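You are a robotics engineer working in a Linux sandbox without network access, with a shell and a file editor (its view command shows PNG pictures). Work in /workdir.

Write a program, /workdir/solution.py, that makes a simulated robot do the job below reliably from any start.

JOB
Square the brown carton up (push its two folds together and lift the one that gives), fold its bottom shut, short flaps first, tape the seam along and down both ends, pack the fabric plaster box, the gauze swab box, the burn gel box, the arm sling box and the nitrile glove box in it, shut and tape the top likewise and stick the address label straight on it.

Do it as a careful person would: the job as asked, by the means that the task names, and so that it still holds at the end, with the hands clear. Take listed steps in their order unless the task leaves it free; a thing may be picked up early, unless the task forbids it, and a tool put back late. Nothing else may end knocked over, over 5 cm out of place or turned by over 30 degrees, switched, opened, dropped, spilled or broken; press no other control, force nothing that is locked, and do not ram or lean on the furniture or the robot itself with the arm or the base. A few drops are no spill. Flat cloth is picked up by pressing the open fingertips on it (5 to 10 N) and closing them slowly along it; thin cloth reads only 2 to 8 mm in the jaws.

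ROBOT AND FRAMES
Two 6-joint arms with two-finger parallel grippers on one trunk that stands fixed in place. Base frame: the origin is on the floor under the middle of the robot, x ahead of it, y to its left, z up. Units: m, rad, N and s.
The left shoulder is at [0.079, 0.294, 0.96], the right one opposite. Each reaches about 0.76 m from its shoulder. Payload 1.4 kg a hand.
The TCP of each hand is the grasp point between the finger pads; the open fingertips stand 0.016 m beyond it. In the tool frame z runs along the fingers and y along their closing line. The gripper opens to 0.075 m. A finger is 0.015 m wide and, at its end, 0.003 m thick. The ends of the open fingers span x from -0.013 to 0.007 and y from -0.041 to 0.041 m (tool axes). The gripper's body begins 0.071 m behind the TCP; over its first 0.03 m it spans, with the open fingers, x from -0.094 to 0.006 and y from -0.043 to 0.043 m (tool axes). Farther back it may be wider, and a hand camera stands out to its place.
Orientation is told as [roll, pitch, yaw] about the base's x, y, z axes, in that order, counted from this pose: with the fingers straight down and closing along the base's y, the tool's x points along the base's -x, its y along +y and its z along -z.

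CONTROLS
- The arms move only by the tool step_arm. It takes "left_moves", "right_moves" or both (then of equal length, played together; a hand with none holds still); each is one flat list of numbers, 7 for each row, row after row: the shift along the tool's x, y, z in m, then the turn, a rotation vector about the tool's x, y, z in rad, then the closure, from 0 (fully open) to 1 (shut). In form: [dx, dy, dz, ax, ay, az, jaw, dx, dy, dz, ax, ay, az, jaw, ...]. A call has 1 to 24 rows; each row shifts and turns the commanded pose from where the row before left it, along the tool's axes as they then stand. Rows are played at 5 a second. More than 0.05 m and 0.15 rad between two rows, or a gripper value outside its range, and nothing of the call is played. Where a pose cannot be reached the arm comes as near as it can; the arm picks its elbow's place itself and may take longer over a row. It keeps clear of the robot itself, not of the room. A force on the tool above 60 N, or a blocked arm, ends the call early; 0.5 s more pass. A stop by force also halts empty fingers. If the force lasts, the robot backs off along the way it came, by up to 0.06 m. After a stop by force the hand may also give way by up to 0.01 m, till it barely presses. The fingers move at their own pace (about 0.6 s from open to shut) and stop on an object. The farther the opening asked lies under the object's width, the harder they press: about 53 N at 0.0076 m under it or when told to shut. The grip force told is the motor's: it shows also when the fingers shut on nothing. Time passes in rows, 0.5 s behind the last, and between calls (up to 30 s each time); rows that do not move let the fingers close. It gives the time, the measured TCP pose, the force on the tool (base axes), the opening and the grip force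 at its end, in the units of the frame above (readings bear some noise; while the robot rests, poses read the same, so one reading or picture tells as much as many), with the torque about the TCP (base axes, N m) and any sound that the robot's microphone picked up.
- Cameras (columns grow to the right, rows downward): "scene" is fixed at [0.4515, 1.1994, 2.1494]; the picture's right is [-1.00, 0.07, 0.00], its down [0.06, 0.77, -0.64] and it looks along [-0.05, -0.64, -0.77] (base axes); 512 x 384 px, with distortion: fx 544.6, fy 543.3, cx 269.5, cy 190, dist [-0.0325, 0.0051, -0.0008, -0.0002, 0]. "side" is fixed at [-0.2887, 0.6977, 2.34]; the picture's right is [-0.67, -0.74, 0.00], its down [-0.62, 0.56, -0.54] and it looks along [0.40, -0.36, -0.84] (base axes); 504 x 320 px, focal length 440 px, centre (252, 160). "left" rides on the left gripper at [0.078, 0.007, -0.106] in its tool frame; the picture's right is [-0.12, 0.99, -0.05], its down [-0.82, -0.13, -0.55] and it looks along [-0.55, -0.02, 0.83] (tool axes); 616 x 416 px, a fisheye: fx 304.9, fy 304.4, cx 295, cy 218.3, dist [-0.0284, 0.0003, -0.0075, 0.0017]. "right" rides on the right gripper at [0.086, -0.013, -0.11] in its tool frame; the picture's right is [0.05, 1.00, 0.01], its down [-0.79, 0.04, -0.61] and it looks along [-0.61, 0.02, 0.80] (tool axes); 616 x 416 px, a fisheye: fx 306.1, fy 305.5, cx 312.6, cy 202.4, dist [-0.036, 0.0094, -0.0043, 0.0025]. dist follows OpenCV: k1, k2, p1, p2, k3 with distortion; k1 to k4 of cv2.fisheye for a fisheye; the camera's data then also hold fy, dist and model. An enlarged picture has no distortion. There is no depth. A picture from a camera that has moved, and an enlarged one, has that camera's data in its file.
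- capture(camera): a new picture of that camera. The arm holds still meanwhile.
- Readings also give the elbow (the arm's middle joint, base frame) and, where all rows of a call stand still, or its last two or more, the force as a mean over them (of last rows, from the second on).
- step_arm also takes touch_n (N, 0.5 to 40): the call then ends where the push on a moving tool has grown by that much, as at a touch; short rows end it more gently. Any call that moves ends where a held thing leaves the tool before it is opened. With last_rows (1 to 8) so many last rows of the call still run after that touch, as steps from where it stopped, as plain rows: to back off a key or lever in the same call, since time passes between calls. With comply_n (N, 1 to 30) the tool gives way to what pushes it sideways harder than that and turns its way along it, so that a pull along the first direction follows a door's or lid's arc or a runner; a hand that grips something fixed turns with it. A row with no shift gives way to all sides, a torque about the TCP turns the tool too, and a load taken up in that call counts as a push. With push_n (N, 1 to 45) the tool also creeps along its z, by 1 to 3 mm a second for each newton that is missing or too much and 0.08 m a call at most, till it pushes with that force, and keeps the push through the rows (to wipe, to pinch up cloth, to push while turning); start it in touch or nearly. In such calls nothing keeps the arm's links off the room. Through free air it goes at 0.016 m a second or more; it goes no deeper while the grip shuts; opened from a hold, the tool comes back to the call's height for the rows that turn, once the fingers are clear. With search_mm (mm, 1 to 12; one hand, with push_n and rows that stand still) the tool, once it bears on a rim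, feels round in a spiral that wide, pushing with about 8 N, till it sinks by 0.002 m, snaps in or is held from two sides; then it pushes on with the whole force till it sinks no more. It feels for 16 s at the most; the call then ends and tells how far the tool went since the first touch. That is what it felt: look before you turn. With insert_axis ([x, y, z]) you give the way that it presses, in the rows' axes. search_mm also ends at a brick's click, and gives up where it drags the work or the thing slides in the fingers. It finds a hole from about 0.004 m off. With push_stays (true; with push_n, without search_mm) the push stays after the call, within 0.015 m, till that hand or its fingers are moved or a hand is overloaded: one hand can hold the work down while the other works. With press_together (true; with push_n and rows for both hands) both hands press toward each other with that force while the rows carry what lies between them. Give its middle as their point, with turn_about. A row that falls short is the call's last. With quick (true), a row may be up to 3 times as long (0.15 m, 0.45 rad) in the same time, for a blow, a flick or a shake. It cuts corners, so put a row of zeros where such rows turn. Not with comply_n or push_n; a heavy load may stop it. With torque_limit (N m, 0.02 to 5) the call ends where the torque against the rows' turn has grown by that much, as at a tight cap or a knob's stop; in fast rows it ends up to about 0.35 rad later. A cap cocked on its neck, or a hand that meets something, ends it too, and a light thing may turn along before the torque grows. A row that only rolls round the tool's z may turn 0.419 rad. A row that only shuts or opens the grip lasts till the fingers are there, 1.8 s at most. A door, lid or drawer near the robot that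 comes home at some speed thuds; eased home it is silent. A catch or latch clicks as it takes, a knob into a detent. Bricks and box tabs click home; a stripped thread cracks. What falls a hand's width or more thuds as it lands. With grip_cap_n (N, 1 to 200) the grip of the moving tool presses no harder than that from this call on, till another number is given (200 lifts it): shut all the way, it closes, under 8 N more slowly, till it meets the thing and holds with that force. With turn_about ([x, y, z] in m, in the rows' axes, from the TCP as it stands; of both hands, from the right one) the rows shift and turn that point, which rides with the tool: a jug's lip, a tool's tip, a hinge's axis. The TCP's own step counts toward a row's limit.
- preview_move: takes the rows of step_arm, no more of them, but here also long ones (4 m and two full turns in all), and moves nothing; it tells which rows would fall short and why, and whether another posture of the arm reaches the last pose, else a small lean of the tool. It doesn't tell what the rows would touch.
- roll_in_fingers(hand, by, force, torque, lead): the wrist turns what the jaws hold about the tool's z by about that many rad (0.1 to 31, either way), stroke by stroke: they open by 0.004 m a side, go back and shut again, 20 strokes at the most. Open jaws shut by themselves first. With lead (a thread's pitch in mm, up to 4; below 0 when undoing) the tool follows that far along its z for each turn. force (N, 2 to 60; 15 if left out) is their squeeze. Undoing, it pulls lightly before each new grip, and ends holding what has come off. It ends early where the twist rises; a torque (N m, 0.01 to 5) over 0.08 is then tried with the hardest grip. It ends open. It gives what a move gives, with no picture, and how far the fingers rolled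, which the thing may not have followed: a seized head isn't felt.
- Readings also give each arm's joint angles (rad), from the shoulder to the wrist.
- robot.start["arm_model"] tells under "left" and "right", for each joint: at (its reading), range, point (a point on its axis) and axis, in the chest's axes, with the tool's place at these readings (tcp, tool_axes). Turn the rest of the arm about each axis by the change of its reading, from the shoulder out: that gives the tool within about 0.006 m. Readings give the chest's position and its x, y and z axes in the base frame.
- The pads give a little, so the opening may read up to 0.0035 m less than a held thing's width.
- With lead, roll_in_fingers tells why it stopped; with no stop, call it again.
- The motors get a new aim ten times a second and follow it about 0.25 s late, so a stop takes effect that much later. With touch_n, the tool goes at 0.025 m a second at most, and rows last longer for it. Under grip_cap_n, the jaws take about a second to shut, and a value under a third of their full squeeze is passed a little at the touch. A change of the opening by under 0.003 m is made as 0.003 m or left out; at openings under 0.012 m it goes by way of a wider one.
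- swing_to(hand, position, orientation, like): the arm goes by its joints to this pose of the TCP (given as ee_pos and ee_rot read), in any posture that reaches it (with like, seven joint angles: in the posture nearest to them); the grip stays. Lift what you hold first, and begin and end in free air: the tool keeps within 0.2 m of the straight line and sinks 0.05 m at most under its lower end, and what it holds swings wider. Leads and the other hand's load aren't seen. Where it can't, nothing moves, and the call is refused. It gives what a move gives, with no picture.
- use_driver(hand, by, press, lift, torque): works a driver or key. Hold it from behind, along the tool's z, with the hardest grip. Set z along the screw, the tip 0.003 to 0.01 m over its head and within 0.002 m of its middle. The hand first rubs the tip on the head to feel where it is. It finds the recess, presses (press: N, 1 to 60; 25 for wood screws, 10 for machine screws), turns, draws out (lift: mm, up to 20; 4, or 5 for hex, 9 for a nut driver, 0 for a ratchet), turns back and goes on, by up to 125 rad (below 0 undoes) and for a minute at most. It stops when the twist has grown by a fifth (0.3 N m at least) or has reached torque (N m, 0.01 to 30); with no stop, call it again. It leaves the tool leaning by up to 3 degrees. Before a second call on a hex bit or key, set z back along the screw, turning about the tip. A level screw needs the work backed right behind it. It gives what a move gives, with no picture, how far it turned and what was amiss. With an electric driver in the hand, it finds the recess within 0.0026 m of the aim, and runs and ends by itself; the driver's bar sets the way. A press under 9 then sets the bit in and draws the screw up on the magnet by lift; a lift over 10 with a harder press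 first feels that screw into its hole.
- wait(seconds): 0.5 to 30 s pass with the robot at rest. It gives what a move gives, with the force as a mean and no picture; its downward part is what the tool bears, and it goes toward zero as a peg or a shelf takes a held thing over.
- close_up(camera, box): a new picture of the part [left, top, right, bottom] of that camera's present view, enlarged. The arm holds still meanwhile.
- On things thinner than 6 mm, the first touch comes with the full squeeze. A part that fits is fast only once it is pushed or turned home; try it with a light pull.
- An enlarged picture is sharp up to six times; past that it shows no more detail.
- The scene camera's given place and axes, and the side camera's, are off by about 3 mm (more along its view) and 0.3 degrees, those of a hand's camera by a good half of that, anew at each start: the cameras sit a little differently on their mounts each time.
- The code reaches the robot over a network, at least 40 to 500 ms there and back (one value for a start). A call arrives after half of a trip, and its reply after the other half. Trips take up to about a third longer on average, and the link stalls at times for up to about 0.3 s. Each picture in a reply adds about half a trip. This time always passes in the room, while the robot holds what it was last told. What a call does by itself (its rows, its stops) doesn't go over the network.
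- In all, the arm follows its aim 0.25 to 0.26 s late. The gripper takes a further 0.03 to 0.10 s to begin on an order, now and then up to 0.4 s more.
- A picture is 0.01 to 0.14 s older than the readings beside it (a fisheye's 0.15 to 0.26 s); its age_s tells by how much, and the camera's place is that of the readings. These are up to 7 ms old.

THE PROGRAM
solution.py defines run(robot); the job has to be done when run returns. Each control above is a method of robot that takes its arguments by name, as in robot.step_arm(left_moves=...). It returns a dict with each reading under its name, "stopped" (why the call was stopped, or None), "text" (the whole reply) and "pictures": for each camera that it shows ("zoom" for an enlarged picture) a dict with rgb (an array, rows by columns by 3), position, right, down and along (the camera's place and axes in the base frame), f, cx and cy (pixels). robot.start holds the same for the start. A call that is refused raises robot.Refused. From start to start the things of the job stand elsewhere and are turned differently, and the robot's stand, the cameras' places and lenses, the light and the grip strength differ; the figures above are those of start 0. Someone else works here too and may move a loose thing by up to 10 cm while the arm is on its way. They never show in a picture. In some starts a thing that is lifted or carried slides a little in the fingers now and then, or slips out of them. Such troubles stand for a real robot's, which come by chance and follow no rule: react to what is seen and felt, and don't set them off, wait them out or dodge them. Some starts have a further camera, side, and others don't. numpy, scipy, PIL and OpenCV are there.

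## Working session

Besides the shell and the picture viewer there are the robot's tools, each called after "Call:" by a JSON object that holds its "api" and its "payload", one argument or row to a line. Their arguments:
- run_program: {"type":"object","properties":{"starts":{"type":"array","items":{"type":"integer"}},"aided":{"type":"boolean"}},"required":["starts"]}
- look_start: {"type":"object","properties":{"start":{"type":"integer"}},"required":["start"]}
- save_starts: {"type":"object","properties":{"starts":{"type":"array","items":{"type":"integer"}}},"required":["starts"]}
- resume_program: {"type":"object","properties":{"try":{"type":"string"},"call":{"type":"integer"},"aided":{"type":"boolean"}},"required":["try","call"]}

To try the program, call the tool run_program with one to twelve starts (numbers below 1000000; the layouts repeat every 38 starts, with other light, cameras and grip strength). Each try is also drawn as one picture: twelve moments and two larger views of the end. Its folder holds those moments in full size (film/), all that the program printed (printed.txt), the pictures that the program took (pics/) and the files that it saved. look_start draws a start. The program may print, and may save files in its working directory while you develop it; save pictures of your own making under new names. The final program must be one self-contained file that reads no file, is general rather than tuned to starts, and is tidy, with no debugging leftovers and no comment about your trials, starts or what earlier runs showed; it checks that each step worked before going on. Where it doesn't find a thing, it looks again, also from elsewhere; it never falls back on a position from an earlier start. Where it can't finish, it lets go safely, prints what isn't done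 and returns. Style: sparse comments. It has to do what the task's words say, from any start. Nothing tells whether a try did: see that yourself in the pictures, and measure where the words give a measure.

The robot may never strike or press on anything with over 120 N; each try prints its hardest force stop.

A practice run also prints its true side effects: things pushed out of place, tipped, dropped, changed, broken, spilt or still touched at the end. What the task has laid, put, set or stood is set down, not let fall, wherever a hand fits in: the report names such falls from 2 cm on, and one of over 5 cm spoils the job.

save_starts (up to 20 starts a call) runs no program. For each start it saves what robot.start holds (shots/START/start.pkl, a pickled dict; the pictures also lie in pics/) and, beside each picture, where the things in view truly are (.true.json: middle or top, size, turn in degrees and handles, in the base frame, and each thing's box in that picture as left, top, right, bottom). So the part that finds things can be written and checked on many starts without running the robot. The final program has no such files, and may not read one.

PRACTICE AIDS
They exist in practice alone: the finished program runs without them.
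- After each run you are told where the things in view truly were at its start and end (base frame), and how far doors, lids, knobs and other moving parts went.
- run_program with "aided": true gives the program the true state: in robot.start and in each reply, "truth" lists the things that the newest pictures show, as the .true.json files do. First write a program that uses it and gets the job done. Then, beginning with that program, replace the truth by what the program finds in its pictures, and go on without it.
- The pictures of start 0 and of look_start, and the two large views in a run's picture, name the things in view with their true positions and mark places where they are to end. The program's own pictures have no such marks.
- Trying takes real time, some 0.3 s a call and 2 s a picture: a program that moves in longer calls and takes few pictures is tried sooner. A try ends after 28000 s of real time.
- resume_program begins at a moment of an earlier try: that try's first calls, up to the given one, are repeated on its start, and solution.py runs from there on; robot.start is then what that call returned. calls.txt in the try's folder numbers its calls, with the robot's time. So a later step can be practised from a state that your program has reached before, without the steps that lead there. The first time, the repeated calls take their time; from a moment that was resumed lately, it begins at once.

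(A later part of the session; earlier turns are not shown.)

```bash
cd /workdir; cat src/60_carton.py src/65_flaps.py
```

```text
# ---------------------------------------------------------------- turning the carton

CLASP = 6.0
LEVEL_AXES = np.array([turn(Z, bearing) @ turn(Y, np.pi / 2 + dip) @ turn(Z, roll) for bearing, dip, roll
                       in product(np.arange(-2.4, 2.41, 0.12), (0, 0.09, 0.18), np.arange(24) * np.pi / 12)])


class Mouth:
    """The upper end of a standing carton as the robot faces it: its walls' names, its middle and its axes."""

    def __init__(self, carton):
        self.end = TOP if carton.T[2, 2] > 0 else BOTTOM
        self.right, self.left = sorted(("left", "right"), key=lambda name: carton.wall(name)[0][:3, 1] @ (-0.5, 1, 0))
        self.along = unit(carton.T[:3, 0] * (1, 1, 0)) * (1 if self.left == "right" else -1)
        self.out = np.cross(self.along, Z)
        self.near, self.far = sorted(("front", "back"), key=lambda name: carton.wall(name)[0][:3, 1] @ self.out)
        self.middle = np.mean([carton.flap(name, self.end)[0][:3, 3] for name in (self.near, self.far)], axis=0) + CARD / 2 * Z
        self.carton = carton

    def place(self, along=0.0, out=0.0, up=0.0):
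        return self.middle + along * self.along + out * self.out + up * Z

    def ground(self):
        """A level frame on the table under the carton, with x away from the robot."""
        return pose((*self.middle[:2], lowest(self.carton)), aim(Z, self.out))

    def moved_to(self, ground):
        return replace(self.carton, T=ground @ inv(self.ground()) @ self.carton.T)

    def fold(self, name):
        return self.carton.folds.get((name, self.end), 0.0)

    def folded(self, short, *long):
        """The carton with its short flaps and, if given, its near and its far flap at these angles."""
        return self.carton.folded(self.end, left=short, right=short, **dict(zip((self.near, self.far), long)))

    def flaps(self, *names):
        return [(name, self.end) for name in names or WALLS]

    def doubt(self, place, folds):
        return doubt(place, 0.02, *(folds, 0.02)[::-self.end])


def standing(carton, ground, end):
    """The carton stood on a level frame with that end up; what is now its upper wall faces the robot."""
    return resting(carton, ground @ pose(axes=aim(end * Z, end * Y * (-1 if carton.T[2, 1] < -0.5 else 1))), ground[2, 3])


def carton_balls(carton):
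    """Balls along the carton's outermost edges."""
    return np.vstack([placed(T, string((-length / 2, 0, z), (length / 2, 0, z), 0.004, 6))
                      for T, length in (carton.flap(*flap) for flap in FLAPS) for z in (0, FLAP)])


def choose_ground(bench, balls, room, liking, check, what):
    """Find a level frame that has room for the balls and passes a check. Returns what the check gives for it."""
    grounds = bench.places(rad(np.arange(-20, 66, 5)), 0.016)
    rim = np.c_[turn(Z, np.arange(12) * np.pi / 6) @ X * (HALF_WIDTH, HALF, 0), np.zeros(12)]
    margin = bench.margin(placed(grounds, rim)).min(axis=1).clip(None, 0.06)
    usable = (margin > 0.012) & (np.abs(grounds[:, 1, 3]) < 0.35) & (grounds[:, 0, 3] < 0.58)
    grounds = grounds[usable]
    clear = clearance(placed(grounds, balls), room[1:] + TRUNK, 0.06)
    cost = 6 * (1 - margin[usable] / 0.06) ** 2 + 8 * (1 - clear / 0.06) ** 2 + 100 * (clear < 0.012)
    grounds, cost = grounds[cost < 100], cost[cost < 100]
    cost += liking(grounds)
    for _ in range(min(np.sum(cost < 100), 60)):
        k = cost.argmin()
        try:
            return check(grounds[k])
        except NoRoom:
            cost += 3 * np.exp(-(effort(grounds, grounds[k]) / 0.04) ** 2)
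            cost[k] = np.inf
    raise NoRoom("there is no room to " + what)


def effort(grounds, start):
    """How far a carton's ends have to go between level frames."""
    return norm((grounds - start)[..., :3, 3]) + 0.15 * norm((grounds - start)[..., :3, 0])


def clasp_way(hand, stages, spot, room):
    """Aims that press shut fingertips on an end wall from stage to stage. They hold only while the hand is about level."""
    name, stations, pushes = max(("left", "right"), key=lambda wall: stages[0].wall(wall)[0][1, 1] * hand.side), [], []
    for stage in stages:
        wall = stage.panels()[name]
        pushes.append(-wall.T[:3, 1])
        axes = LEVEL_AXES[LEVEL_AXES[:, :, 2] @ pushes[-1] > 0.4]
        corners = np.where(axes.mT @ pushes[-1] > 0, (0.007, 0.003, 0.016), (-0.008, -0.003, 0.016))
        T = touching(at(wall.T, (stage.T[:3, :3] @ spot) @ wall.T[:3, :3] * (1, 0, 1) + CARD / 2 * Y), axes, corners)
        T = T[(hand.joints(T)[1] > 0.05) & (hand.joints(shifted(T, -0.015 * pushes[-1]))[1] > 0.03)]
        T = T[clearance(placed(T, tool_balls(0)), [wall]) > -0.0005]
        stations.append((T, room + TRUNK + stage.blocks(*WALLS)))
    way = feasible(*best_way(hand, stations, 0), "clasp the carton")
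    return [Aim(T, 0, CLASP * push) for T, push in zip(way, pushes)]


def clasp_ways(rig, stages, spot, room):
    swept = clearance(np.array([carton_balls(stage) for stage in stages[1:]]), room[1:] + TRUNK)
    feasible(None, 100 * (swept.min() < 0.008), "move the carton")
    return {hand: clasp_way(hand, stages, spot, room) for hand in rig.hands}, stages[-1]


def clasp(rig, bench, ways, end):
    """Move the carton between both hands; it can swing about the line between them."""
    start = bench.carton
    for hand, way in ways.items():
        reach(rig, hand, shifted(way[0].T, -0.015 * unit(way[0].push)), bench.room(), 0, way=Z - way[0].push)
    bench.confirm(start)
    rig.move({hand: [way[0].T, way[0]] for hand, way in ways.items()}, 0.04)
    rig.move({hand: way[1:] for hand, way in ways.items()}, 0.045, 0.3, rest=2)
    rig.move({hand: [way[-1].T, shifted(way[-1].T, -0.015 * unit(way[-1].push))] for hand, way in ways.items()}, 0.04)
    bench.note(end)
    for hand, way in ways.items():
        withdraw(rig, hand, bench.room(), way=Z - way[-1].push)
    stand_clear(rig, bench)
    bench.find(end, start, spread=doubt(0.01))


def tip_over(rig, bench, goal):
    """Lift the standing carton by its near side, so that it rolls on to its far wall, where it can be stood on the goal."""
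    mouth, room = Mouth(bench.carton), bench.room(Carton)
    carton, start = mouth.carton, mouth.ground()
    spot = -0.055 * mouth.out @ carton.T[:3, :3]
    rolled = [inv(start) @ resting(carton, turned(carton.T, at(carton.T, spot), mouth.along, angle), bench.table).T
              for angle in rad([0, 12, 28, 48, 65, 90])]
    rolled = [shifted(T, 0.011 * k * X) for k, T in enumerate(rolled)]

    def check(ground):
        stages = [replace(carton, T=between(start, ground, share) @ T) for share, T in zip((0, 0.1, 0.3, 0.65, 0.95, 1), rolled)]
        rolling_way(rig, stages[-1], standing(stages[-1], goal, -mouth.end), room)
        return clasp_ways(rig, stages, spot, room)

    balls = carton_balls(replace(carton, T=rolled[-1]))
    clasp(rig, bench, *choose_ground(bench, balls, room, lambda grounds: 30 * effort(grounds, goal), check, "turn the carton over"))


def rolling_way(rig, lying, upright, room):
    """A hand and poses that stand a lying carton up: pinch the upper flap, lift, and roll half a turn about the slanting fingers."""
    end, name = Mouth(upright).end, max(WALLS, key=lambda wall: lying.wall(wall)[0][2, 1])
    best = (None, np.inf)
    for hand, slant, flip in product(rig.hands[::-1], np.arange(-0.6, 0.61, 0.15), (0, np.pi)):
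        hold = pose((0, 0, FLAP - 0.028), turn(Y, slant) @ DOWN @ turn(Z, flip))
        held = placed(inv(lying.flap(name, end, -0.2)[0] @ hold), carton_balls(lying.folded(end, **{name: -0.2})))
        ends, total = [], 3 * slant ** 2
        for carton, bends in ((lying, vec(0.25, 0.4, 0.55, 0.7, 0.85)), (upright, vec(0.25, 0.35, 0.45, 0.55, 0.65))):
            T = carton.flap(name, end, -bends)[0] @ hold
            cost = unease(hand, T, room + TRUNK, 0.05) + 4 * bends ** 2
            ends.append(T[cost.argmin()])
            total += cost.min()
        before = pose(at(lying.flap(name, end)[0], hold[:3, 3]), ends[0][:3, :3])
        total += unease(hand, before[None], room + TRUNK, 0.06)[0]
        if total > min(best[1], 100):
            continue
        axes = hand.tool(np.linspace(*hand.joints(np.array(ends))[0], 13))[:, :3, :3]
        places = np.linspace(ends[0][:3, 3], ends[1][:3, 3], 13)
        for back, clear in product((0, 0.04, 0.08), (0.04, 0.08, 0.11)):
            way = pose(places - back * unit(ends[0][:3, 2] * (1, 1, 0)), axes)
            way[:, 2, 3] += np.maximum(lowest(lying) + clear - placed(way, held)[..., 2].min(axis=1), 0)
            free = clearance(placed(way, held), room + TRUNK, 0.04).min()
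            cost = total + unease(hand, way, room + TRUNK, 0).max() + 10 * (back + clear) + 10 * (1 - free / 0.04) ** 2
            best = min(best, ((hand, [before, ends[0], *way, ends[1]]), cost + 100 * (free < 0.01)), key=lambda plan: plan[1])
    return feasible(*best, "stand the carton up")


def stand_up(rig, bench, ground, end):
    lying = bench.carton
    upright = standing(lying, ground, end)
    hand, (before, *way) = rolling_way(rig, lying, upright, bench.room(Carton))
    hover(rig, hand, before, bench.room(), 0.06)
    bench.confirm(lying)
    reach(rig, hand, before, bench.room(), 0.06)
    rig.go(hand, Aim(between(before, way[0], 0.5), 0.03), Aim(way[0], 0.014), speed=0.03)
    pinch_card(rig, hand, 30)
    rig.go(hand, *way[1:], speed=0.1, spin=0.5)
    bench.note(upright)
    rig.go(hand, Aim(way[-1], None, -1.5 * Z), speed=0.04)
    rig.go(hand, way[-1])
    rig.grip(hand, 0.05)
    withdraw(rig, hand, bench.room())
    stand_clear(rig, bench)
    bench.find(upright, lying, spread=Mouth(upright).doubt(0.014, 0.1))


def pinch_card(rig, hand, force=200):
    if not 0.3 * CARD < rig.grip(hand, 0, force) < 2.5 * CARD:
        raise Failed("a flap was not gripped")


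def slide(rig, bench, liking, avoided=()):
    """Slide the standing carton to a place that is liked, between both hands."""
    mouth, room = Mouth(bench.carton), bench.room(Carton)
    start, spot = mouth.ground(), 0.028 * Z

    def check(ground):
        return clasp_ways(rig, [mouth.moved_to(T) for T in between(start, ground, np.linspace(0, 1, 5))], spot, room)

    balls = carton_balls(mouth.moved_to(pose()))
    clasp(rig, bench, *choose_ground(bench, balls, [*room, *avoided], liking, check, "move the carton"))


def stand(rig, bench, ground, end):
    """Get the carton to stand near a level frame, with that end up."""
    for _ in range(5):
        axis = bench.carton.T[:3, 2] * end
        if abs(axis[2]) < 0.7:
            stand_up(rig, bench, ground, end if axis[0] < 0 else -end)
        elif axis[2] < 0:
            tip_over(rig, bench, ground)
        elif passes(check_flaps, rig, Mouth(bench.carton), bench.room(Carton)):
            return
        else:
            slide(rig, bench, lambda grounds: 200 * effort(grounds, ground))
    raise Failed("the carton does not stand as it should")


# ---------------------------------------------------------------- flaps

SHANK, HEEL_DIP = vec(-0.008, 0, -0.004), rad(48)
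FAR_FOLDS, NEAR_FOLDS = rad(vec(0, 15, 30, 45, 55, 63, 70)), rad(np.arange(0, 91, 10))


def dipped(direction, dip):
    return direction * np.cos(dip) - Z * np.sin(dip)


def on_flap(flap, axes, out):
    """Poses of shut fingers that bear on a flap's outer face or, reaching over it, on its edge."""
    T = touching(at(flap, (0, 0, out)), axes)
    balls = placed(inv(flap) @ T, tool_balls(0)[np.r_[:24, len(FINGER):len(FINGER) + 24]])
    beyond = np.maximum(balls[..., 2] - FLAP, 0)
    sunk = np.where(beyond < balls[..., 3], np.sqrt(np.abs(balls[..., 3] ** 2 - beyond ** 2)) - balls[..., 1], 0).max(axis=1)
    return shifted(T, (sunk[:, None] + CARD / 2) * flap[:3, 1])[sunk < 0.035]


def short_flap_way(hand, mouth, room):
    """Aims that fold a short flap far past flat, since it springs back."""
    name, folds = mouth.left if hand.side > 0 else mouth.right, rad(np.arange(-15, 136, 15))
    folds[0] += min(mouth.fold(name), 0)
    fence = Block(pose(mouth.place(-0.1 * hand.side, 0, 0.25), aim(Z, mouth.along)), (0.2, 0.6, 0.42))
    flaps = mouth.carton.flap(name, mouth.end, folds)[0]
    stations = []
    for flap, fold in zip(flaps, folds):
        axes, out = facing(-flap[:3, 1], 1.1 + max(1.2 - fold, 0)), np.interp(fold, (1.3, 2.1), (0.064, 0.044))
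        axes = axes[hand.joints(touching(at(flap, out * Z), axes))[1] > 0]
        stations.append((on_flap(flap, axes, out), [*room, *TRUNK, fence, *mouth.folded(fold).blocks(*mouth.flaps(), slack=0.006)]))
    way = feasible(*best_way(hand, stations, 0, room=0.012), "fold the short flaps")
    return [Aim(T, 0, -3.5 * (fold > 0) * flap[:3, 1]) for T, flap, fold in zip(way, flaps, folds)]


def fold_short_flaps(rig, bench):
    """Both at once, so that the carton stays put."""
    mouth, room = Mouth(bench.carton), bench.room(Carton)
    ways = {hand: short_flap_way(hand, mouth, room) for hand in rig.hands}
    for hand, way in ways.items():
        reach(rig, hand, way[0].T, bench.room(), 0)
    bench.confirm(mouth.carton)
    rig.lead({hand: way[1:] for hand, way in ways.items()}, 3)
    rig.call("wait", seconds=10)
    rig.move({hand: [goal.T for goal in way[:3:-1]] for hand, way in ways.items()}, 0.06)
    bench.note(mouth.folded(1.3))
    for hand in rig.hands:
        withdraw(rig, hand, bench.room())
    stand_clear(rig, bench)
    mouth = Mouth(bench.find(mouth.folded(1.35), mouth.folded(0.7), spread=mouth.doubt(0.01, 0.14)))
    if min(mouth.fold("left"), mouth.fold("right")) < 0.9:
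        raise Failed("a short flap does not stay folded")


def edge_way(hand, mouth, folds, obstacles):
    """Aims that bear the near flap down with the fingers lying across its edge."""
    stations = []
    for fold in folds:
        carton = mouth.folded(FLAT, fold, 0.8)
        edge = at(carton.flap(mouth.near, mouth.end)[0], FLAP * Z)
        T = touching(edge + 0.05 * Z, facing(dipped(mouth.out, max(fold - 0.7, 0)), 0.36), SHANK)
        for _ in range(8):
            T = shifted(T, -clearance(placed(T, tool_balls(0)), [carton.panels()[mouth.near, mouth.end]])[:, None] * Z)
        stations.append((T, obstacles + TRUNK + carton.blocks(*mouth.flaps(mouth.near), slack=0.01)))
    way = feasible(*best_way(hand, stations, 0, room=0.01), "fold the near flap")
    leans = np.maximum(0.38 - folds / 3, 0)
    forces = np.minimum(0.35, folds - folds[0]) / (FLAP * np.sin(folds + leans))
    return [Aim(T, 0, force * dipped(mouth.out, FLAT - lean), SHANK) for T, lean, force in zip(way, leans, forces)]


def over_short_flaps(mouth, up):
    """The right hand's pose with its tips over one short flap and its heel over the other."""
    return touching(mouth.place(0.06, -0.024, up), aim(dipped(mouth.along, HEEL_DIP), Z), (-0.006, 0, 0.016))


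def far_flap_way(rig, mouth, room):
    """Poses of the left hand as it folds the far flap in a pinch, beside the right hand."""
    left, right = rig.hands
    feasible(None, unease(right, np.array([over_short_flaps(mouth, up) for up in (0, 0.05)]), room + TRUNK, 0).max(), "hold the short flaps")
    flaps = mouth.carton.flap(mouth.far, mouth.end, FAR_FOLDS)[0]
    holds = inv(flaps[0]) @ pinches(at(flaps[0], 0.058 * Z) + 0.095 * mouth.along, mouth.out, 0.06)
    costs = np.array([unease(left, flap @ holds, [*room, *TRUNK, right.obstacle(over_short_flaps(mouth, 0.07 * (fold > 0.8)), 0),
                                                  *mouth.folded(1.8, 0, fold).blocks(*mouth.flaps(mouth.far))], CARD)
                      for flap, fold in zip(flaps, FAR_FOLDS)])
    k = np.argmin(costs[:5].sum(axis=0) + np.minimum(costs[5:], 8).sum(axis=0))
    return feasible(flaps @ holds[k], costs[:5, k].max(), "take hold of the far flap")[costs[:, k] < 100]


def check_flaps(rig, mouth, room):
    """Raises NoRoom unless the flaps can be folded where the carton stands. Returns the left hand's hold on the far flap."""
    mouth = Mouth(mouth.folded(0, 0, 0))
    hold = far_flap_way(rig, mouth, room)[3]
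    edge_way(rig.right, mouth, NEAR_FOLDS[::3], room + [rig.left.obstacle(hold, CARD)])
    for hand in rig.hands:
        short_flap_way(hand, mouth, room)
    return hold


def fold_long_flaps(rig, bench, ground):
    """The right hand keeps the short flaps down till the far flap has passed over them. Then the carton is drawn to a level frame."""
    left, right = rig.hands
    mouth, room = Mouth(bench.carton), bench.room(Carton)
    way = far_flap_way(rig, mouth, room)
    hover(rig, left, way[0], bench.room(), 0.05)
    bench.confirm(mouth.carton)
    reach(rig, left, way[0], bench.room(), 0.05)
    pinch_card(rig, left)
    reach(rig, right, over_short_flaps(mouth, 0.035), bench.room(), 0, way=Z)
    rig.go(right, Aim(over_short_flaps(mouth, -0.011), 0, -1.5 * Z), speed=0.04)
    rig.go(left, *[Aim(T, 0, -3 * Z) for T in way[1:4]], speed=0.05, spin=0.3)
    begun = bench.note(mouth.folded(FLAT, mouth.fold(mouth.near), 0.8))
    withdraw(rig, right, bench.room(), way=Z)

    mouth = Mouth(bench.note(bench.glance(begun, spread=mouth.doubt(0.005, 0.08)) or begun))
    aims = edge_way(right, mouth, NEAR_FOLDS, room + [left.obstacle()])
    reach(rig, right, shifted(aims[0].T, 0.012 * Z), bench.room(), way=Z)
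    rig.go(left, *[Aim(T, 0, -5 * Z) for T in way[4:]], speed=0.05, spin=0.3, rest=18)
    rig.go(left, Aim(way[3], 0, -3 * Z), speed=0.05)
    rig.lead({right: aims + aims[-1:],
              left: [Aim(way[3], 0, -3 * Z - goal.push * (0.6, 0.6, 0)) for goal in aims + aims[-1:]]}, 3)
    rig.go(left, way[3])
    rig.call("wait", seconds=4)
    rig.go(right, *[goal.T for goal in aims[:3:-1]], shifted(aims[4].T, 0.03 * Z), speed=0.05)
    folded = bench.note(mouth.folded(FLAT, 0.85, 0.8))
    make_way(rig, right, bench.room())

    mouth = Mouth(bench.glance(folded, spread=mouth.doubt(0.006, 0.1)) or folded)
    drag = between(mouth.ground(), ground, np.linspace(0.2, 1, 5)) @ inv(mouth.ground()) @ left.T
    rig.go(left, *drag[left.joints(drag)[1] > 0.02], speed=0.06, spin=0.3)
    rig.settle(left, 0.003)
    rig.grip(left, 0.025)
    mouth = Mouth(mouth.moved_to(ground))
    bench.note(mouth.folded(1.45, 0.85, 0.58 * FAR_FOLDS[len(way) - 1]))
    withdraw(rig, left, bench.room())
    stand_clear(rig, bench)
    mouth = Mouth(bench.find(bench.carton, spread=mouth.doubt(0.009, 0.14)))
    if min(mouth.fold(mouth.near), mouth.fold(mouth.far)) < 0.35:
        raise Failed("a long flap does not stay folded")
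```

```bash
cd /workdir; cat src/70_tape.py src/75_pack.py src/80_label.py src/85_layout.py src/90_run.py
```

```text
# ---------------------------------------------------------------- taping

TAB = 0.053
ASIDE = vec(1.2, 0.6, 1.2, 1.1, 0, 0)
FIRST_SLANT, LAST_SLANT, CUT_SLANT = rad(-6), rad(54), rad(30)


def gun_at(mouth, along, up, slant):
    """The gun's pose for a place of its roller."""
    return pose(mouth.place(along, 0, up), aim(-mouth.out, dipped(-mouth.along, FLAT - slant))) @ pose(-ROLLER)


def on_face(face, place, lift=0.0):
    """The roller's place and the gun's slant on one of the three faces, so far along the tape from the middle of the top."""
    lift += ROLLER_RADIUS
    along, up = ((-HALF - lift, place + HALF), (place, lift), (HALF + lift, HALF - place))[face]
    return along, up, np.interp(place, (-0.07, 0.09), (FIRST_SLANT, LAST_SLANT))


def gun_stations(mouth):
    """Poses of the gun along its run: three while the left hand holds the flaps, then one, then three while it braces the carton."""
    return np.array([gun_at(mouth, *station) for station in (
        on_face(0, -HALF - TAB, 0.04), on_face(1, 0.012 - HALF), on_face(1, -0.04), on_face(1, HALF - 0.011),
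        on_face(2, HALF - 0.016, 0.005), on_face(2, HALF + TAB), (HALF + 0.016, -TAB, CUT_SLANT))])


def with_gun(rig, stations, hold):
    return [Cluster(np.vstack([rig.right.obstacle(T @ hold, GUN.size[1]).balls, placed(T, GUN.balls())])) for T in stations]


def taping_costs(rig, mouth, room):
    costs = grasp_costs(rig, GUN, gun_stations(mouth), room + [rig.left.obstacle(rig.left.tool(ASIDE))], GUN.size[1]).max(axis=0)
    holds = GUN.holds()[0]
    costs[0] = costs[:, (holds[:, 0, 0] < 0.9) | (holds[:, 0, 2] < -0.2)] = 1e4
    return costs


def flap_holding_axes(mouth):
    return aim(dipped(-mouth.along, 1.05), mouth.along)


def bracing_pose(rig, mouth, hold, room):
    """Where the left hand can press the carton on the table, out of the way of the gun."""
    spots, axes = np.array(list(product((0, 0.03, 0.06), (0.02, 0.04, 0.06)))), facing(-Z, 1.2)
    T = np.vstack([touching(mouth.place(*spot, 0.002), axes) for spot in spots])[::3]
    obstacles = room + TRUNK + with_gun(rig, gun_stations(mouth)[3:], hold) + mouth.carton.blocks(*mouth.flaps())
    cost = unease(rig.left, T, obstacles, 0, 0.025) + np.repeat(12 * norm(spots), len(axes))[::3] + T[:, 2, 2]
    return feasible(T[cost.argmin()], cost.min(), "hold the carton"), cost.min()


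def check_taping(rig, mouth, room):
    costs = taping_costs(rig, mouth, room)[1]
    hold = feasible(GUN.holds()[0][costs.argmin()], costs.min(), "tape the carton")
    holding = touching(mouth.place(0.04), flap_holding_axes(mouth))
    feasible(None, unease(rig.left, holding[None], room + with_gun(rig, gun_stations(mouth)[:3], hold), 0.05)[0], "hold the flaps")
    feasible(None, 30 * bracing_pose(rig, mouth, hold, room)[1], "hold the carton with ease")


class Strip:
    """A run of the tape gun over a carton's seam: up the right end, along the top and down the left end."""

    def __init__(self, rig, mouth):
        self.rig, self.hand, self.mouth = rig, rig.right, mouth
        self.roller = at(inv(self.hand.hold), ROLLER)
        self.normals = (-mouth.along, Z, mouth.along)
        self.off, self.extra = np.zeros(3), np.zeros(3)

    def aim(self, along, up, slant, push=0.0):
        return Aim(shifted(gun_at(self.mouth, along, up, slant), self.off) @ self.hand.hold, 0, self.extra + push, self.roller)

    def on(self, face, place, force=0.0, lift=0.0):
        return self.aim(*on_face(face, place, lift), -force * self.normals[face])

    def hover(self, *aims):
        self.extra = np.zeros(3)
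        self.rig.go(self.hand, *[replace(goal, push=self.extra) for goal in (self.hand.goal, *aims)], speed=0.04, spin=0.3)
        self.rig.settle(self.hand, 0.002, self.roller)

    def press(self, face, place, force):
        """Roll to a place; tells whether tape came off the roll."""
        normal = self.normals[face]
        self.rig.go(self.hand, self.on(face, place, force), speed=0.03, spin=0.3)
        lacking = self.hand.lacking()
        self.extra = self.extra + 0.5 * (lacking - normal * (lacking @ normal))
        self.extra *= 2.5 / max(norm(self.extra), 2.5)
        self.off = self.off - 0.7 * normal * (self.hand.miss @ normal)
        return self.rig.hears("rip")

    def roll(self, face, start, end, force):
        """Lay tape along a face; where it stops coming off the roll, go back and press harder."""
        place, laid, tries = start, start - 0.005, 0
        while tries < 4:
            if self.press(face, place, force + 1.2 * tries):
                laid = place
            if place - laid > (0.016 if place == end else 0.028):
                tries += 1
                place = max(laid, start - 0.003 * tries)
            elif place == end:
                return True
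            else:
                place = min(end, place + (0.006 if end - place < 0.04 else 0.009))
        return False

    def cut(self):
        """Tip the gun on to its blade with a light touch, so that the roller lays no more, and press till the tape parts."""
        steps = [(slant, 1.5) for slant in np.linspace(LAST_SLANT, CUT_SLANT, 4)] + [(CUT_SLANT - 0.03 * k, 3 + 1.5 * k) for k in range(6)]
        for slant, force in steps:
            self.rig.go(self.hand, self.aim(HALF + ROLLER_RADIUS, -TAB, slant, -force * self.mouth.along), speed=0.03, spin=0.3)
            parted = self.rig.hears("snap")
            if parted:
                break
        self.hover(self.aim(HALF + 0.03, -0.045, slant), self.aim(HALF + 0.035, -0.03, rad(45)))
        return parted


def hold_long_flaps(rig, bench):
    """Bring both long flaps down between the left hand's fingertips, and keep them there."""
    mouth, left = Mouth(bench.carton), rig.left
    aims = []
    for share in (*np.linspace(0, 1, 7), 1):
        near, far = (at(mouth.carton.flap(*flap, share * FLAT + (1 - share) * mouth.carton.folds[flap])[0], (0, CARD / 2, 0.053))
                     for flap in mouth.flaps(mouth.near, mouth.far))
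        axes = turn(mouth.along, np.arcsin(unit(near - far)[2])) @ flap_holding_axes(mouth)
        aims.append(Aim(touching((near + far) / 2 + 0.04 * mouth.along, axes), min(OPEN_WIDTH, norm(far - near)), -(1.5 + 14.5 * share) * Z))
    reach(rig, left, shifted(aims[0].T, 0.026 * Z), bench.room(), OPEN_WIDTH, way=Z)
    bench.confirm(mouth.carton)
    rig.lead({left: aims}, 4, True)
    shut = mouth.folded(FLAT, FLAT, FLAT)
    return Mouth(bench.note(bench.glance(shut, spread=mouth.doubt(0.005, 0.02)) or shut))


def brace(rig, bench):
    T, _ = bracing_pose(rig, Mouth(bench.carton), rig.right.hold, bench.room(Carton))
    reach(rig, rig.left, shifted(T, 0.008 * Z), bench.room(), 0, way=Z)
    rig.lead({rig.left: [Aim(T, 0, -force * Z) for force in (6, 12, 18)]}, 4, True)


def let_go_of_top(rig, bench, way):
    rig.go(rig.left, rig.left.goal.T)
    withdraw(rig, rig.left, bench.room() + [rig.right.obstacle()], way=way)
    travel(rig, rig.left, rig.left.tool(ASIDE), bench.room())


def tape_seam(rig, bench):
    costs = taping_costs(rig, Mouth(bench.carton), bench.room(Carton, GUN))
    fetch(rig, bench, GUN, feasible(costs, costs.min(), "tape the carton"))
    travel(rig, rig.right, gun_stations(Mouth(bench.carton))[0] @ rig.right.hold, bench.room())
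    rig.settle(rig.right, 0.002)
    bench.see_held(rig.right)
    mouth = hold_long_flaps(rig, bench)
    strip = Strip(rig, mouth)
    strip.hover(strip.on(0, -HALF - TAB, lift=0.004))
    laid = [strip.roll(0, -HALF - TAB, -HALF - 0.008, 5)]
    strip.hover(strip.aim(-HALF - 0.014, 0.008, FIRST_SLANT), strip.aim(-HALF - 0.006, 0.017, FIRST_SLANT),
                strip.on(1, 0.012 - HALF, lift=0.004))
    laid.append(strip.roll(1, 0.012 - HALF, -0.04, 6))
    let_go_of_top(rig, bench, Z + mouth.along)
    laid.append(strip.roll(1, -0.04, HALF - 0.011, 7))
    brace(rig, bench)
    strip.hover(strip.on(1, HALF - 0.011, lift=0.004), strip.aim(HALF + 0.008, 0.016, LAST_SLANT),
                strip.aim(HALF + 0.017, 0.006, LAST_SLANT), strip.on(2, HALF + 0.01, lift=0.004))
    laid += [strip.roll(2, HALF + 0.01, HALF + TAB, 5), strip.cut()]
    let_go_of_top(rig, bench, Z + mouth.out)
    withdraw(rig, rig.right, bench.room(), way=Z + 0.3 * mouth.along)
    lay(rig, bench, rig.right, bench.gun.T)
    if not all(laid):
        raise Failed("the tape did not take all along the seam")


# ---------------------------------------------------------------- packing

FLOOR = -0.0965
QUARTERS, ON_TOP = list(product((-1, 1), repeat=2)), (0, 0)


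def packing_costs(rig, box, mouth, slot, packed):
    """A box's places and their costs: in a quarter of the carton's floor, or across the middle on top of the packed boxes."""
    along, out = slot
    up = FLOOR + box.size[2] / 2 + (0 if along else max(other.size[2] for other in packed))
    place = mouth.place(along * (box.size[0] / 2 + 0.009), out * 0.032, up)
    if along:
        places = np.array([pose(place + 0.024 * lean * Z, turn(Z, yaw) @ turn(mouth.along, -out * lean) @ aim(Z, mouth.along))
                           for lean, yaw in product((0.15, 0.3), (0, -0.15, 0.15))])
    else:
        places = np.array([pose(place + off * mouth.out, aim(Z, mouth.out)) for off in (0, -0.022, 0.022)])
    floor = Block(pose(mouth.place(up=FLOOR - 0.01)), vec(0.3, 0.3, 0.02))
    walls = eased([block for key, block in mouth.carton.panels().items() if key[1] != BOTTOM], 0.004)
    costs = grasp_costs(rig, box, places, [floor, *walls, *eased([other.shape()[0] for other in packed], 0.015)], box.size[1] + 0.006)
    return places, costs + 20 * (1 - places[:, 2, 2, None, None])


def pack_one(rig, bench):
    """Pack the box that goes in most easily; the widest ones come last."""
    mouth, plans = Mouth(bench.find(bench.carton)), []
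    for box in bench.boxes:
        first = grasp_costs(rig, box, box.T, bench.room(box))
        for slot in [slot for slot in QUARTERS if slot not in bench.packed] or [ON_TOP]:
            places, costs = packing_costs(rig, box, mouth, slot, bench.packed.values())
            plans.append((np.min(np.minimum(first, HANDY) + costs) + 20 * (first.min() > 100) + 100 * box.size[1], box, slot, places, costs))
    _, box, slot, places, costs = min(plans, key=lambda plan: plan[0])
    bring(rig, bench, box, places, costs)
    bench.packed[slot] = bench.things.pop(box.name)


# ---------------------------------------------------------------- the label

LABEL_PITCH = 0.25


def label_over(place, hold, up, back=0.0):
    """The tool's pose that holds the label over its place, far end down."""
    return shifted(turned(place @ hold, at(place, hold[:3, 3]), place[:3, 1], LABEL_PITCH), up * Z - back * place[:3, 0])


def pressing_pose(hand, bench, spots, obstacles=()):
    """One pose for shut fingertips that suits all the spots on the carton's top."""
    mouth, axes = Mouth(bench.carton), facing(-Z, 0.9)
    around = [*bench.room(Carton), *TRUNK, *mouth.carton.blocks(*mouth.flaps()), *obstacles]
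    cost = sum(unease(hand, touching(spot, axes), around, 0) for spot in spots) + 3 * axes[:, 2, 2]
    return feasible(axes[cost.argmin()], cost.min(), "press the label on")


def plan_label(rig, bench):
    """The hand, its hold and the label's place: lengthwise in the middle of a long flap."""
    mouth, feeder = Mouth(bench.carton), bench.things[FEEDER.name]
    places = [pose(mouth.place(0, out), aim(Z, way * mouth.along)) for out, way in product((-0.039, 0.039), (-1, 1))]
    over = np.array([label_over(place, pose(-0.045 * X), 0.012) @ pose(0.045 * X) for place in places])
    costs = grasp_costs(rig, LABEL, over, bench.room(), 0.008)
    costs += grasp_costs(rig, LABEL, feeder.T, bench.room(FEEDER) + eased(feeder.blocks()[1:], 0.008))
    k, hand, hold = feasible(least(costs), costs.min(), "take the label")
    return rig.hands[hand], LABEL.holds()[0][hold], places[k]


def take_label(rig, bench, hand, hold):
    feeder = bench.things[FEEDER.name]
    make_way(rig, rig.other(hand), bench.room())
    travel(rig, hand, shifted(feeder.T @ hold @ pose(-0.05 * Z), 0.06 * Z), bench.room(), LABEL.opening)
    T = bench.confirm(feeder).T
    rig.go(hand, T @ hold @ pose(-0.04 * Z), T @ hold, speed=0.05)
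    rig.settle(hand, 0.001)
    rig.grip(hand, 0)
    hand.carry(replace(LABEL, T=T), inv(T) @ hand.T)
    rig.go(hand, shifted(T @ hold, 0.012 * Z - 0.015 * T[:3, 0]), speed=0.02)
    rig.go(hand, *[shifted(T @ hold, up * Z - back * T[:3, 0]) for up, back in ((0.04, 0.06), (0.08, 0.07))], speed=0.03)


def stick_label(rig, bench):
    bench.find(bench.carton)
    hand, hold, place = plan_label(rig, bench)
    other, own = rig.other(hand), inv(bench.carton.T) @ place
    take_label(rig, bench, hand, hold)
    travel(rig, hand, label_over(place, hand.hold, 0.08, -0.017), bench.room())
    place, hold = bench.find(bench.carton).T @ own, hand.hold
    rig.go(hand, label_over(place, hold, 0.06, -0.017), speed=0.04)
    rig.settle(hand)
    rig.go(hand, *[label_over(place, hold, *step) for step in ((0.05, -0.017), (0.03, -0.006), (0.012, -0.001))], speed=0.02)
    hand.carry()
    spot = at(place, 0.02 * X)
    T = touching(spot, pressing_pose(other, bench, [spot], [hand.obstacle()]))
    reach(rig, other, shifted(T, 0.015 * Z), bench.room(), 0, way=Z)
    rig.go(other, Aim(T, 0, -6 * Z), speed=0.03, rest=2)
    rig.grip(hand, 0.008)
    rig.go(hand, label_over(place, hold, 0.012, 0.015), label_over(place, hold, 0.015, 0.04), speed=0.02)
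    withdraw(rig, hand, bench.room(), way=Z - place[:3, 0])
    rig.go(other, T, shifted(T, 0.015 * Z), speed=0.04)
    make_way(rig, hand, bench.room())
    bench.label = own


def press_label(rig, bench):
    """Dab the label down all over; wiping would drag the carton along."""
    place = bench.carton.T @ bench.label
    spots = at(place, [(x, y, 0) for x, y in ((0, 0), (-0.032, 0), (-0.036, 0.02), (-0.036, -0.02), (0.036, -0.02), (0.036, 0.02))])
    hand = min(rig.hands, key=lambda hand: norm(hand.base - place[:3, 3]))
    make_way(rig, rig.other(hand), bench.room())
    poses = touching(spots, pressing_pose(hand, bench, spots[2:]))
    reach(rig, hand, shifted(poses[0], 0.015 * Z), bench.room(), 0, way=Z)
    for T in poses:
        rig.go(hand, shifted(T, 0.012 * Z), T, *[Aim(T, 0, -9 * Z)] * 3, T, shifted(T, 0.012 * Z), speed=0.04)
    withdraw(rig, hand, bench.room(), way=Z)
    stand_clear(rig, bench)
    place = bench.find(bench.carton).T @ bench.label
    label = bench.glance(replace(LABEL, T=shifted(place, 0.0015 * Z)))
    if not label or apart(label.T, place)[1] > rad(6):
        raise Failed("the label is not seen to lie straight on the carton")


# ---------------------------------------------------------------- sharing out the table

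def crowded(grounds, zone, things):
    """For each level frame, how many of the things lie in a zone that is built over it."""
    return sum(clearance(placed(inv(grounds) @ thing.T, thing.balls()), [zone]) < 0.004 for thing in things)


class Layout:
    """Where the carton is to stand for each piece of work, and where the gun lies meanwhile."""

    def __init__(self, rig, bench):
        self.rig, self.bench, self.home = rig, bench, None
        self.fixed = bench.room(Carton, GUN, *BOXES)
        self.folding, self.taping = {}, {}
        bench.zones = []
        for end in (BOTTOM, TOP):
            mouth = Mouth(standing(Carton(pose()).folded(BOTTOM, **dict.fromkeys(WALLS, FLAT * (end == TOP))), pose(), end))
            self.taping[end] = self.place_taping(Mouth(mouth.folded(FLAT, FLAT, FLAT)))
            self.folding[end] = self.place_folding(mouth, self.taping[end])
        self.keep_squaring_free()
        self.rest = self.place_gun()

    def place(self, balls, liking, check, reach):
        zone = Block(pose(), 2 * vec(HALF_WIDTH + 0.025, HALF + reach, 0.06))
        middle = self.bench.carton.folds_at().mean(axis=0)
        ground = choose_ground(self.bench, balls, self.fixed, lambda grounds: liking(grounds) + 8 * np.abs(grounds[:, 1, 3] - middle[1])
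                               + crowded(grounds, zone, self.bench.boxes), check, "work on the carton")
        self.bench.zones.append((Carton.name, replace(zone, T=ground)))
        return ground

    def place_taping(self, mouth):
        left, right = self.rig.hands
        stations = gun_stations(mouth)

        def liking(grounds):
            T = grounds[:, None] @ stations @ GUN.holds()[0][0]
            holding = unease(left, grounds @ touching(mouth.place(0.03, 0.01, 0.05), flap_holding_axes(mouth)), [], None)
            on_gun = crowded(grounds, Block(pose(), 2 * vec(HALF_WIDTH, HALF, 0.1)), [self.bench.gun]) * (mouth.end == TOP)
            yaw_lacks = rad(35) + 3 * (grounds[:, 1, 3] + 0.05) - np.arcsin(grounds[:, 1, 0])
            return (unease(right, T, [], None).max(axis=1) + unease(right, T[:, 5], TRUNK, 0.02, 0.03) + 2 * holding
                    + 3 * on_gun + 8 * np.maximum(yaw_lacks, 0))

        def check(ground):
            check_taping(self.rig, Mouth(mouth.moved_to(ground)), self.fixed)
            return ground

        balls = np.vstack([carton_balls(mouth.carton), *placed(stations[[0, 5]], GUN.balls())])
        return self.place(balls, liking, check, 0.08 if mouth.end == TOP else 0.025)

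    def place_folding(self, mouth, taping):
        errors = np.array([nudged(pose(), error) for error in ((0, 0, 0, 0), (0.012, 0.012, 0, -0.1), (0.012, -0.012, 0, 0.1))])

        def liking(grounds):
            holding = unease(self.rig.right, grounds[:, None] @ errors @ over_short_flaps(mouth, 0.02), [], None)
            return holding[:, 0] + np.minimum(holding[:, 1:], 4).sum(axis=1) + 15 * effort(grounds, taping)

        def check(ground):
            hold = check_flaps(self.rig, Mouth(mouth.moved_to(ground)), self.fixed)
            drag = between(ground, taping, (0.5, 1)) @ inv(ground) @ hold
            return feasible(ground, unease(self.rig.left, drag, self.fixed + TRUNK, CARD).max(), "draw the carton along")

        return self.place(carton_balls(mouth.carton), liking, check, 0.035)

    def keep_squaring_free(self):
        stages = opening_stages(self.bench.carton)
        zones = eased(self.bench.carton.blocks(), -0.01)
        for hand in self.rig.hands:
            plans = [fold_way(hand, stages, room) for room in (self.bench.room(Carton, GUN), self.fixed)]
            way, gap, _ = plans[0] if plans[0][2] < plans[1][2] + 1.5 else plans[1]
            balls = np.vstack(placed(np.array(way), tool_balls(gap)))
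            zones.append(Cluster(balls[balls[:, 2] - balls[:, 3] < self.bench.table + 0.065] + (0, 0, 0, 0.008)))
        self.bench.zones += [("squaring", zone) for zone in zones]

    def place_gun(self):
        rig, bench, gun = self.rig, self.bench, self.bench.gun
        loose = [box for box in bench.boxes if grasp_costs(rig, box, box.T, bench.room(box)).min() < 100]
        first = grasp_costs(rig, gun, gun.T, bench.room(GUN, Carton))
        then = np.full(first.shape, 1e4)
        then[1, 0] = 0
        place, _, cost = find_place(rig, bench, gun, first, then, bench.room(GUN, *loose) + bench.kept_free(gun), loose)
        feasible(None, cost, "turn the tape gun round")
        bench.zones += [(GUN.name, block) for block in eased(replace(gun, T=place).blocks(), -0.012)]
        bench.zones.append((GUN.name, Block(place @ pose((-0.05, -0.017, 0)), vec(0.08, 0.11, 0.05))))
        return place

    def make_room(self):
        """Move the boxes that are in the way, as far as they can be moved now."""
        rig, bench = self.rig, self.bench
        mouth = Mouth(standing(Carton(pose()).folded(BOTTOM, **dict.fromkeys(WALLS, FLAT)), self.folding[TOP], TOP))
        for _, name in product(range(2), [box.name for box in bench.boxes]):
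            box = bench.things[name]
            if clearance(placed(box.T[None], box.balls()), bench.kept_free(box))[0] < 0.004:
                then = np.min([packing_costs(rig, box, mouth, slot, [])[1].min(axis=0) for slot in QUARTERS], axis=0)
                passes(put_aside, rig, bench, box, np.minimum(then, then.min() + 5))

    def ready_gun(self):
        """Lay the gun out of the way, turned so that it can be taken for taping."""
        rig, bench = self.rig, self.bench
        costs = grasp_costs(rig, GUN, self.rest, bench.room(GUN))
        hand = rig.hands[fetch(rig, bench, GUN, feasible(costs, costs.min(), "lay down the tape gun"))[0]]
        if self.home is None:
            self.home = hand.thing.T
        lay(rig, bench, hand, self.rest)

    def return_gun(self):
        rig, bench = self.rig, self.bench
        offs = np.array(list(product((0, -0.014, 0.014), (0, -0.014, 0.014), (0,), (0, -0.2, 0.2))))
        places = np.array([nudged(self.home, off) for off in offs])
        bench.zones = []
        for _ in range(3):
            costs = grasp_costs(rig, GUN, places, bench.room(GUN)) + norm(offs * (100, 100, 0, 7))[:, None, None]
            costs[clearance(placed(places, GUN.balls()), bench.others(GUN)) < 0.008] = 1e4
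            if costs.min() < 100:
                return bring(rig, bench, GUN, places, costs)
            start = Mouth(bench.find(bench.carton)).ground()
            home = eased(replace(GUN, T=self.home).blocks(), -0.01) + [Block(self.home @ pose(-0.1 * X), vec(0.2, 0.13, 0.2))]
            slide(rig, bench, lambda grounds: 25 * effort(grounds, start), home)
        raise Failed("the tape gun's place is not free")


# ---------------------------------------------------------------- the job

def steps_of(rig, bench, layout):
    """The job's steps, each with its words."""
    def square_up():
        square(rig, bench)
        bench.zones = [(user, zone) for user, zone in bench.zones if user != "squaring"]

    def shutting(end, word):
        return [("fold the %s's short flaps" % word, lambda: (stand(rig, bench, layout.folding[end], end), fold_short_flaps(rig, bench))),
                ("fold the %s's long flaps" % word, lambda: fold_long_flaps(rig, bench, layout.taping[end])),
                ("tape the " + word, lambda: tape_seam(rig, bench))]

    return [("make room", layout.make_room), ("lay the tape gun ready", layout.ready_gun), ("make room", layout.make_room),
            ("square the carton", square_up), ("make room", layout.make_room),
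            ("stand the carton up", lambda: stand(rig, bench, layout.folding[BOTTOM], BOTTOM)), *shutting(BOTTOM, "bottom"),
            ("make room", layout.make_room), ("turn the carton over", lambda: stand(rig, bench, layout.folding[TOP], TOP)),
            *[("pack the boxes", lambda: pack_one(rig, bench))] * len(BOXES), *shutting(TOP, "top"),
            ("stick the label on", lambda: stick_label(rig, bench)), ("press the label down", lambda: press_label(rig, bench)),
            ("put the tape gun back", layout.return_gun)]


def persist(rig, bench, step):
    """Do a step; after a mishap let go, look at the table again and try anew."""
    mishaps = 0
    while True:
        try:
            if mishaps:
                bench.find(bench.carton, spread=doubt(0.014, 0.1, 0.1, 0.1))
                bench.review()
            return step()
        except Failed as trouble:
            mishaps += 0.5 if isinstance(trouble, Moved) else 1
            print("trouble:", trouble)
            let_go(rig, bench)
            if mishaps >= 3:
                raise


def run(robot):
    rig, undone = Rig(robot), ["the whole job"]
    try:
        bench = Bench(rig, *survey(rig))
        steps = steps_of(rig, bench, Layout(rig, bench))
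        undone = [words for words, _ in steps]
        for _, step in steps:
            persist(rig, bench, step)
            undone.pop(0)
        print("The job is done.")
    except (Failed, robot.Refused) as trouble:
        print("Stopped, because %s. Not done: %s." % (trouble, ", ".join(dict.fromkeys(undone))))
```

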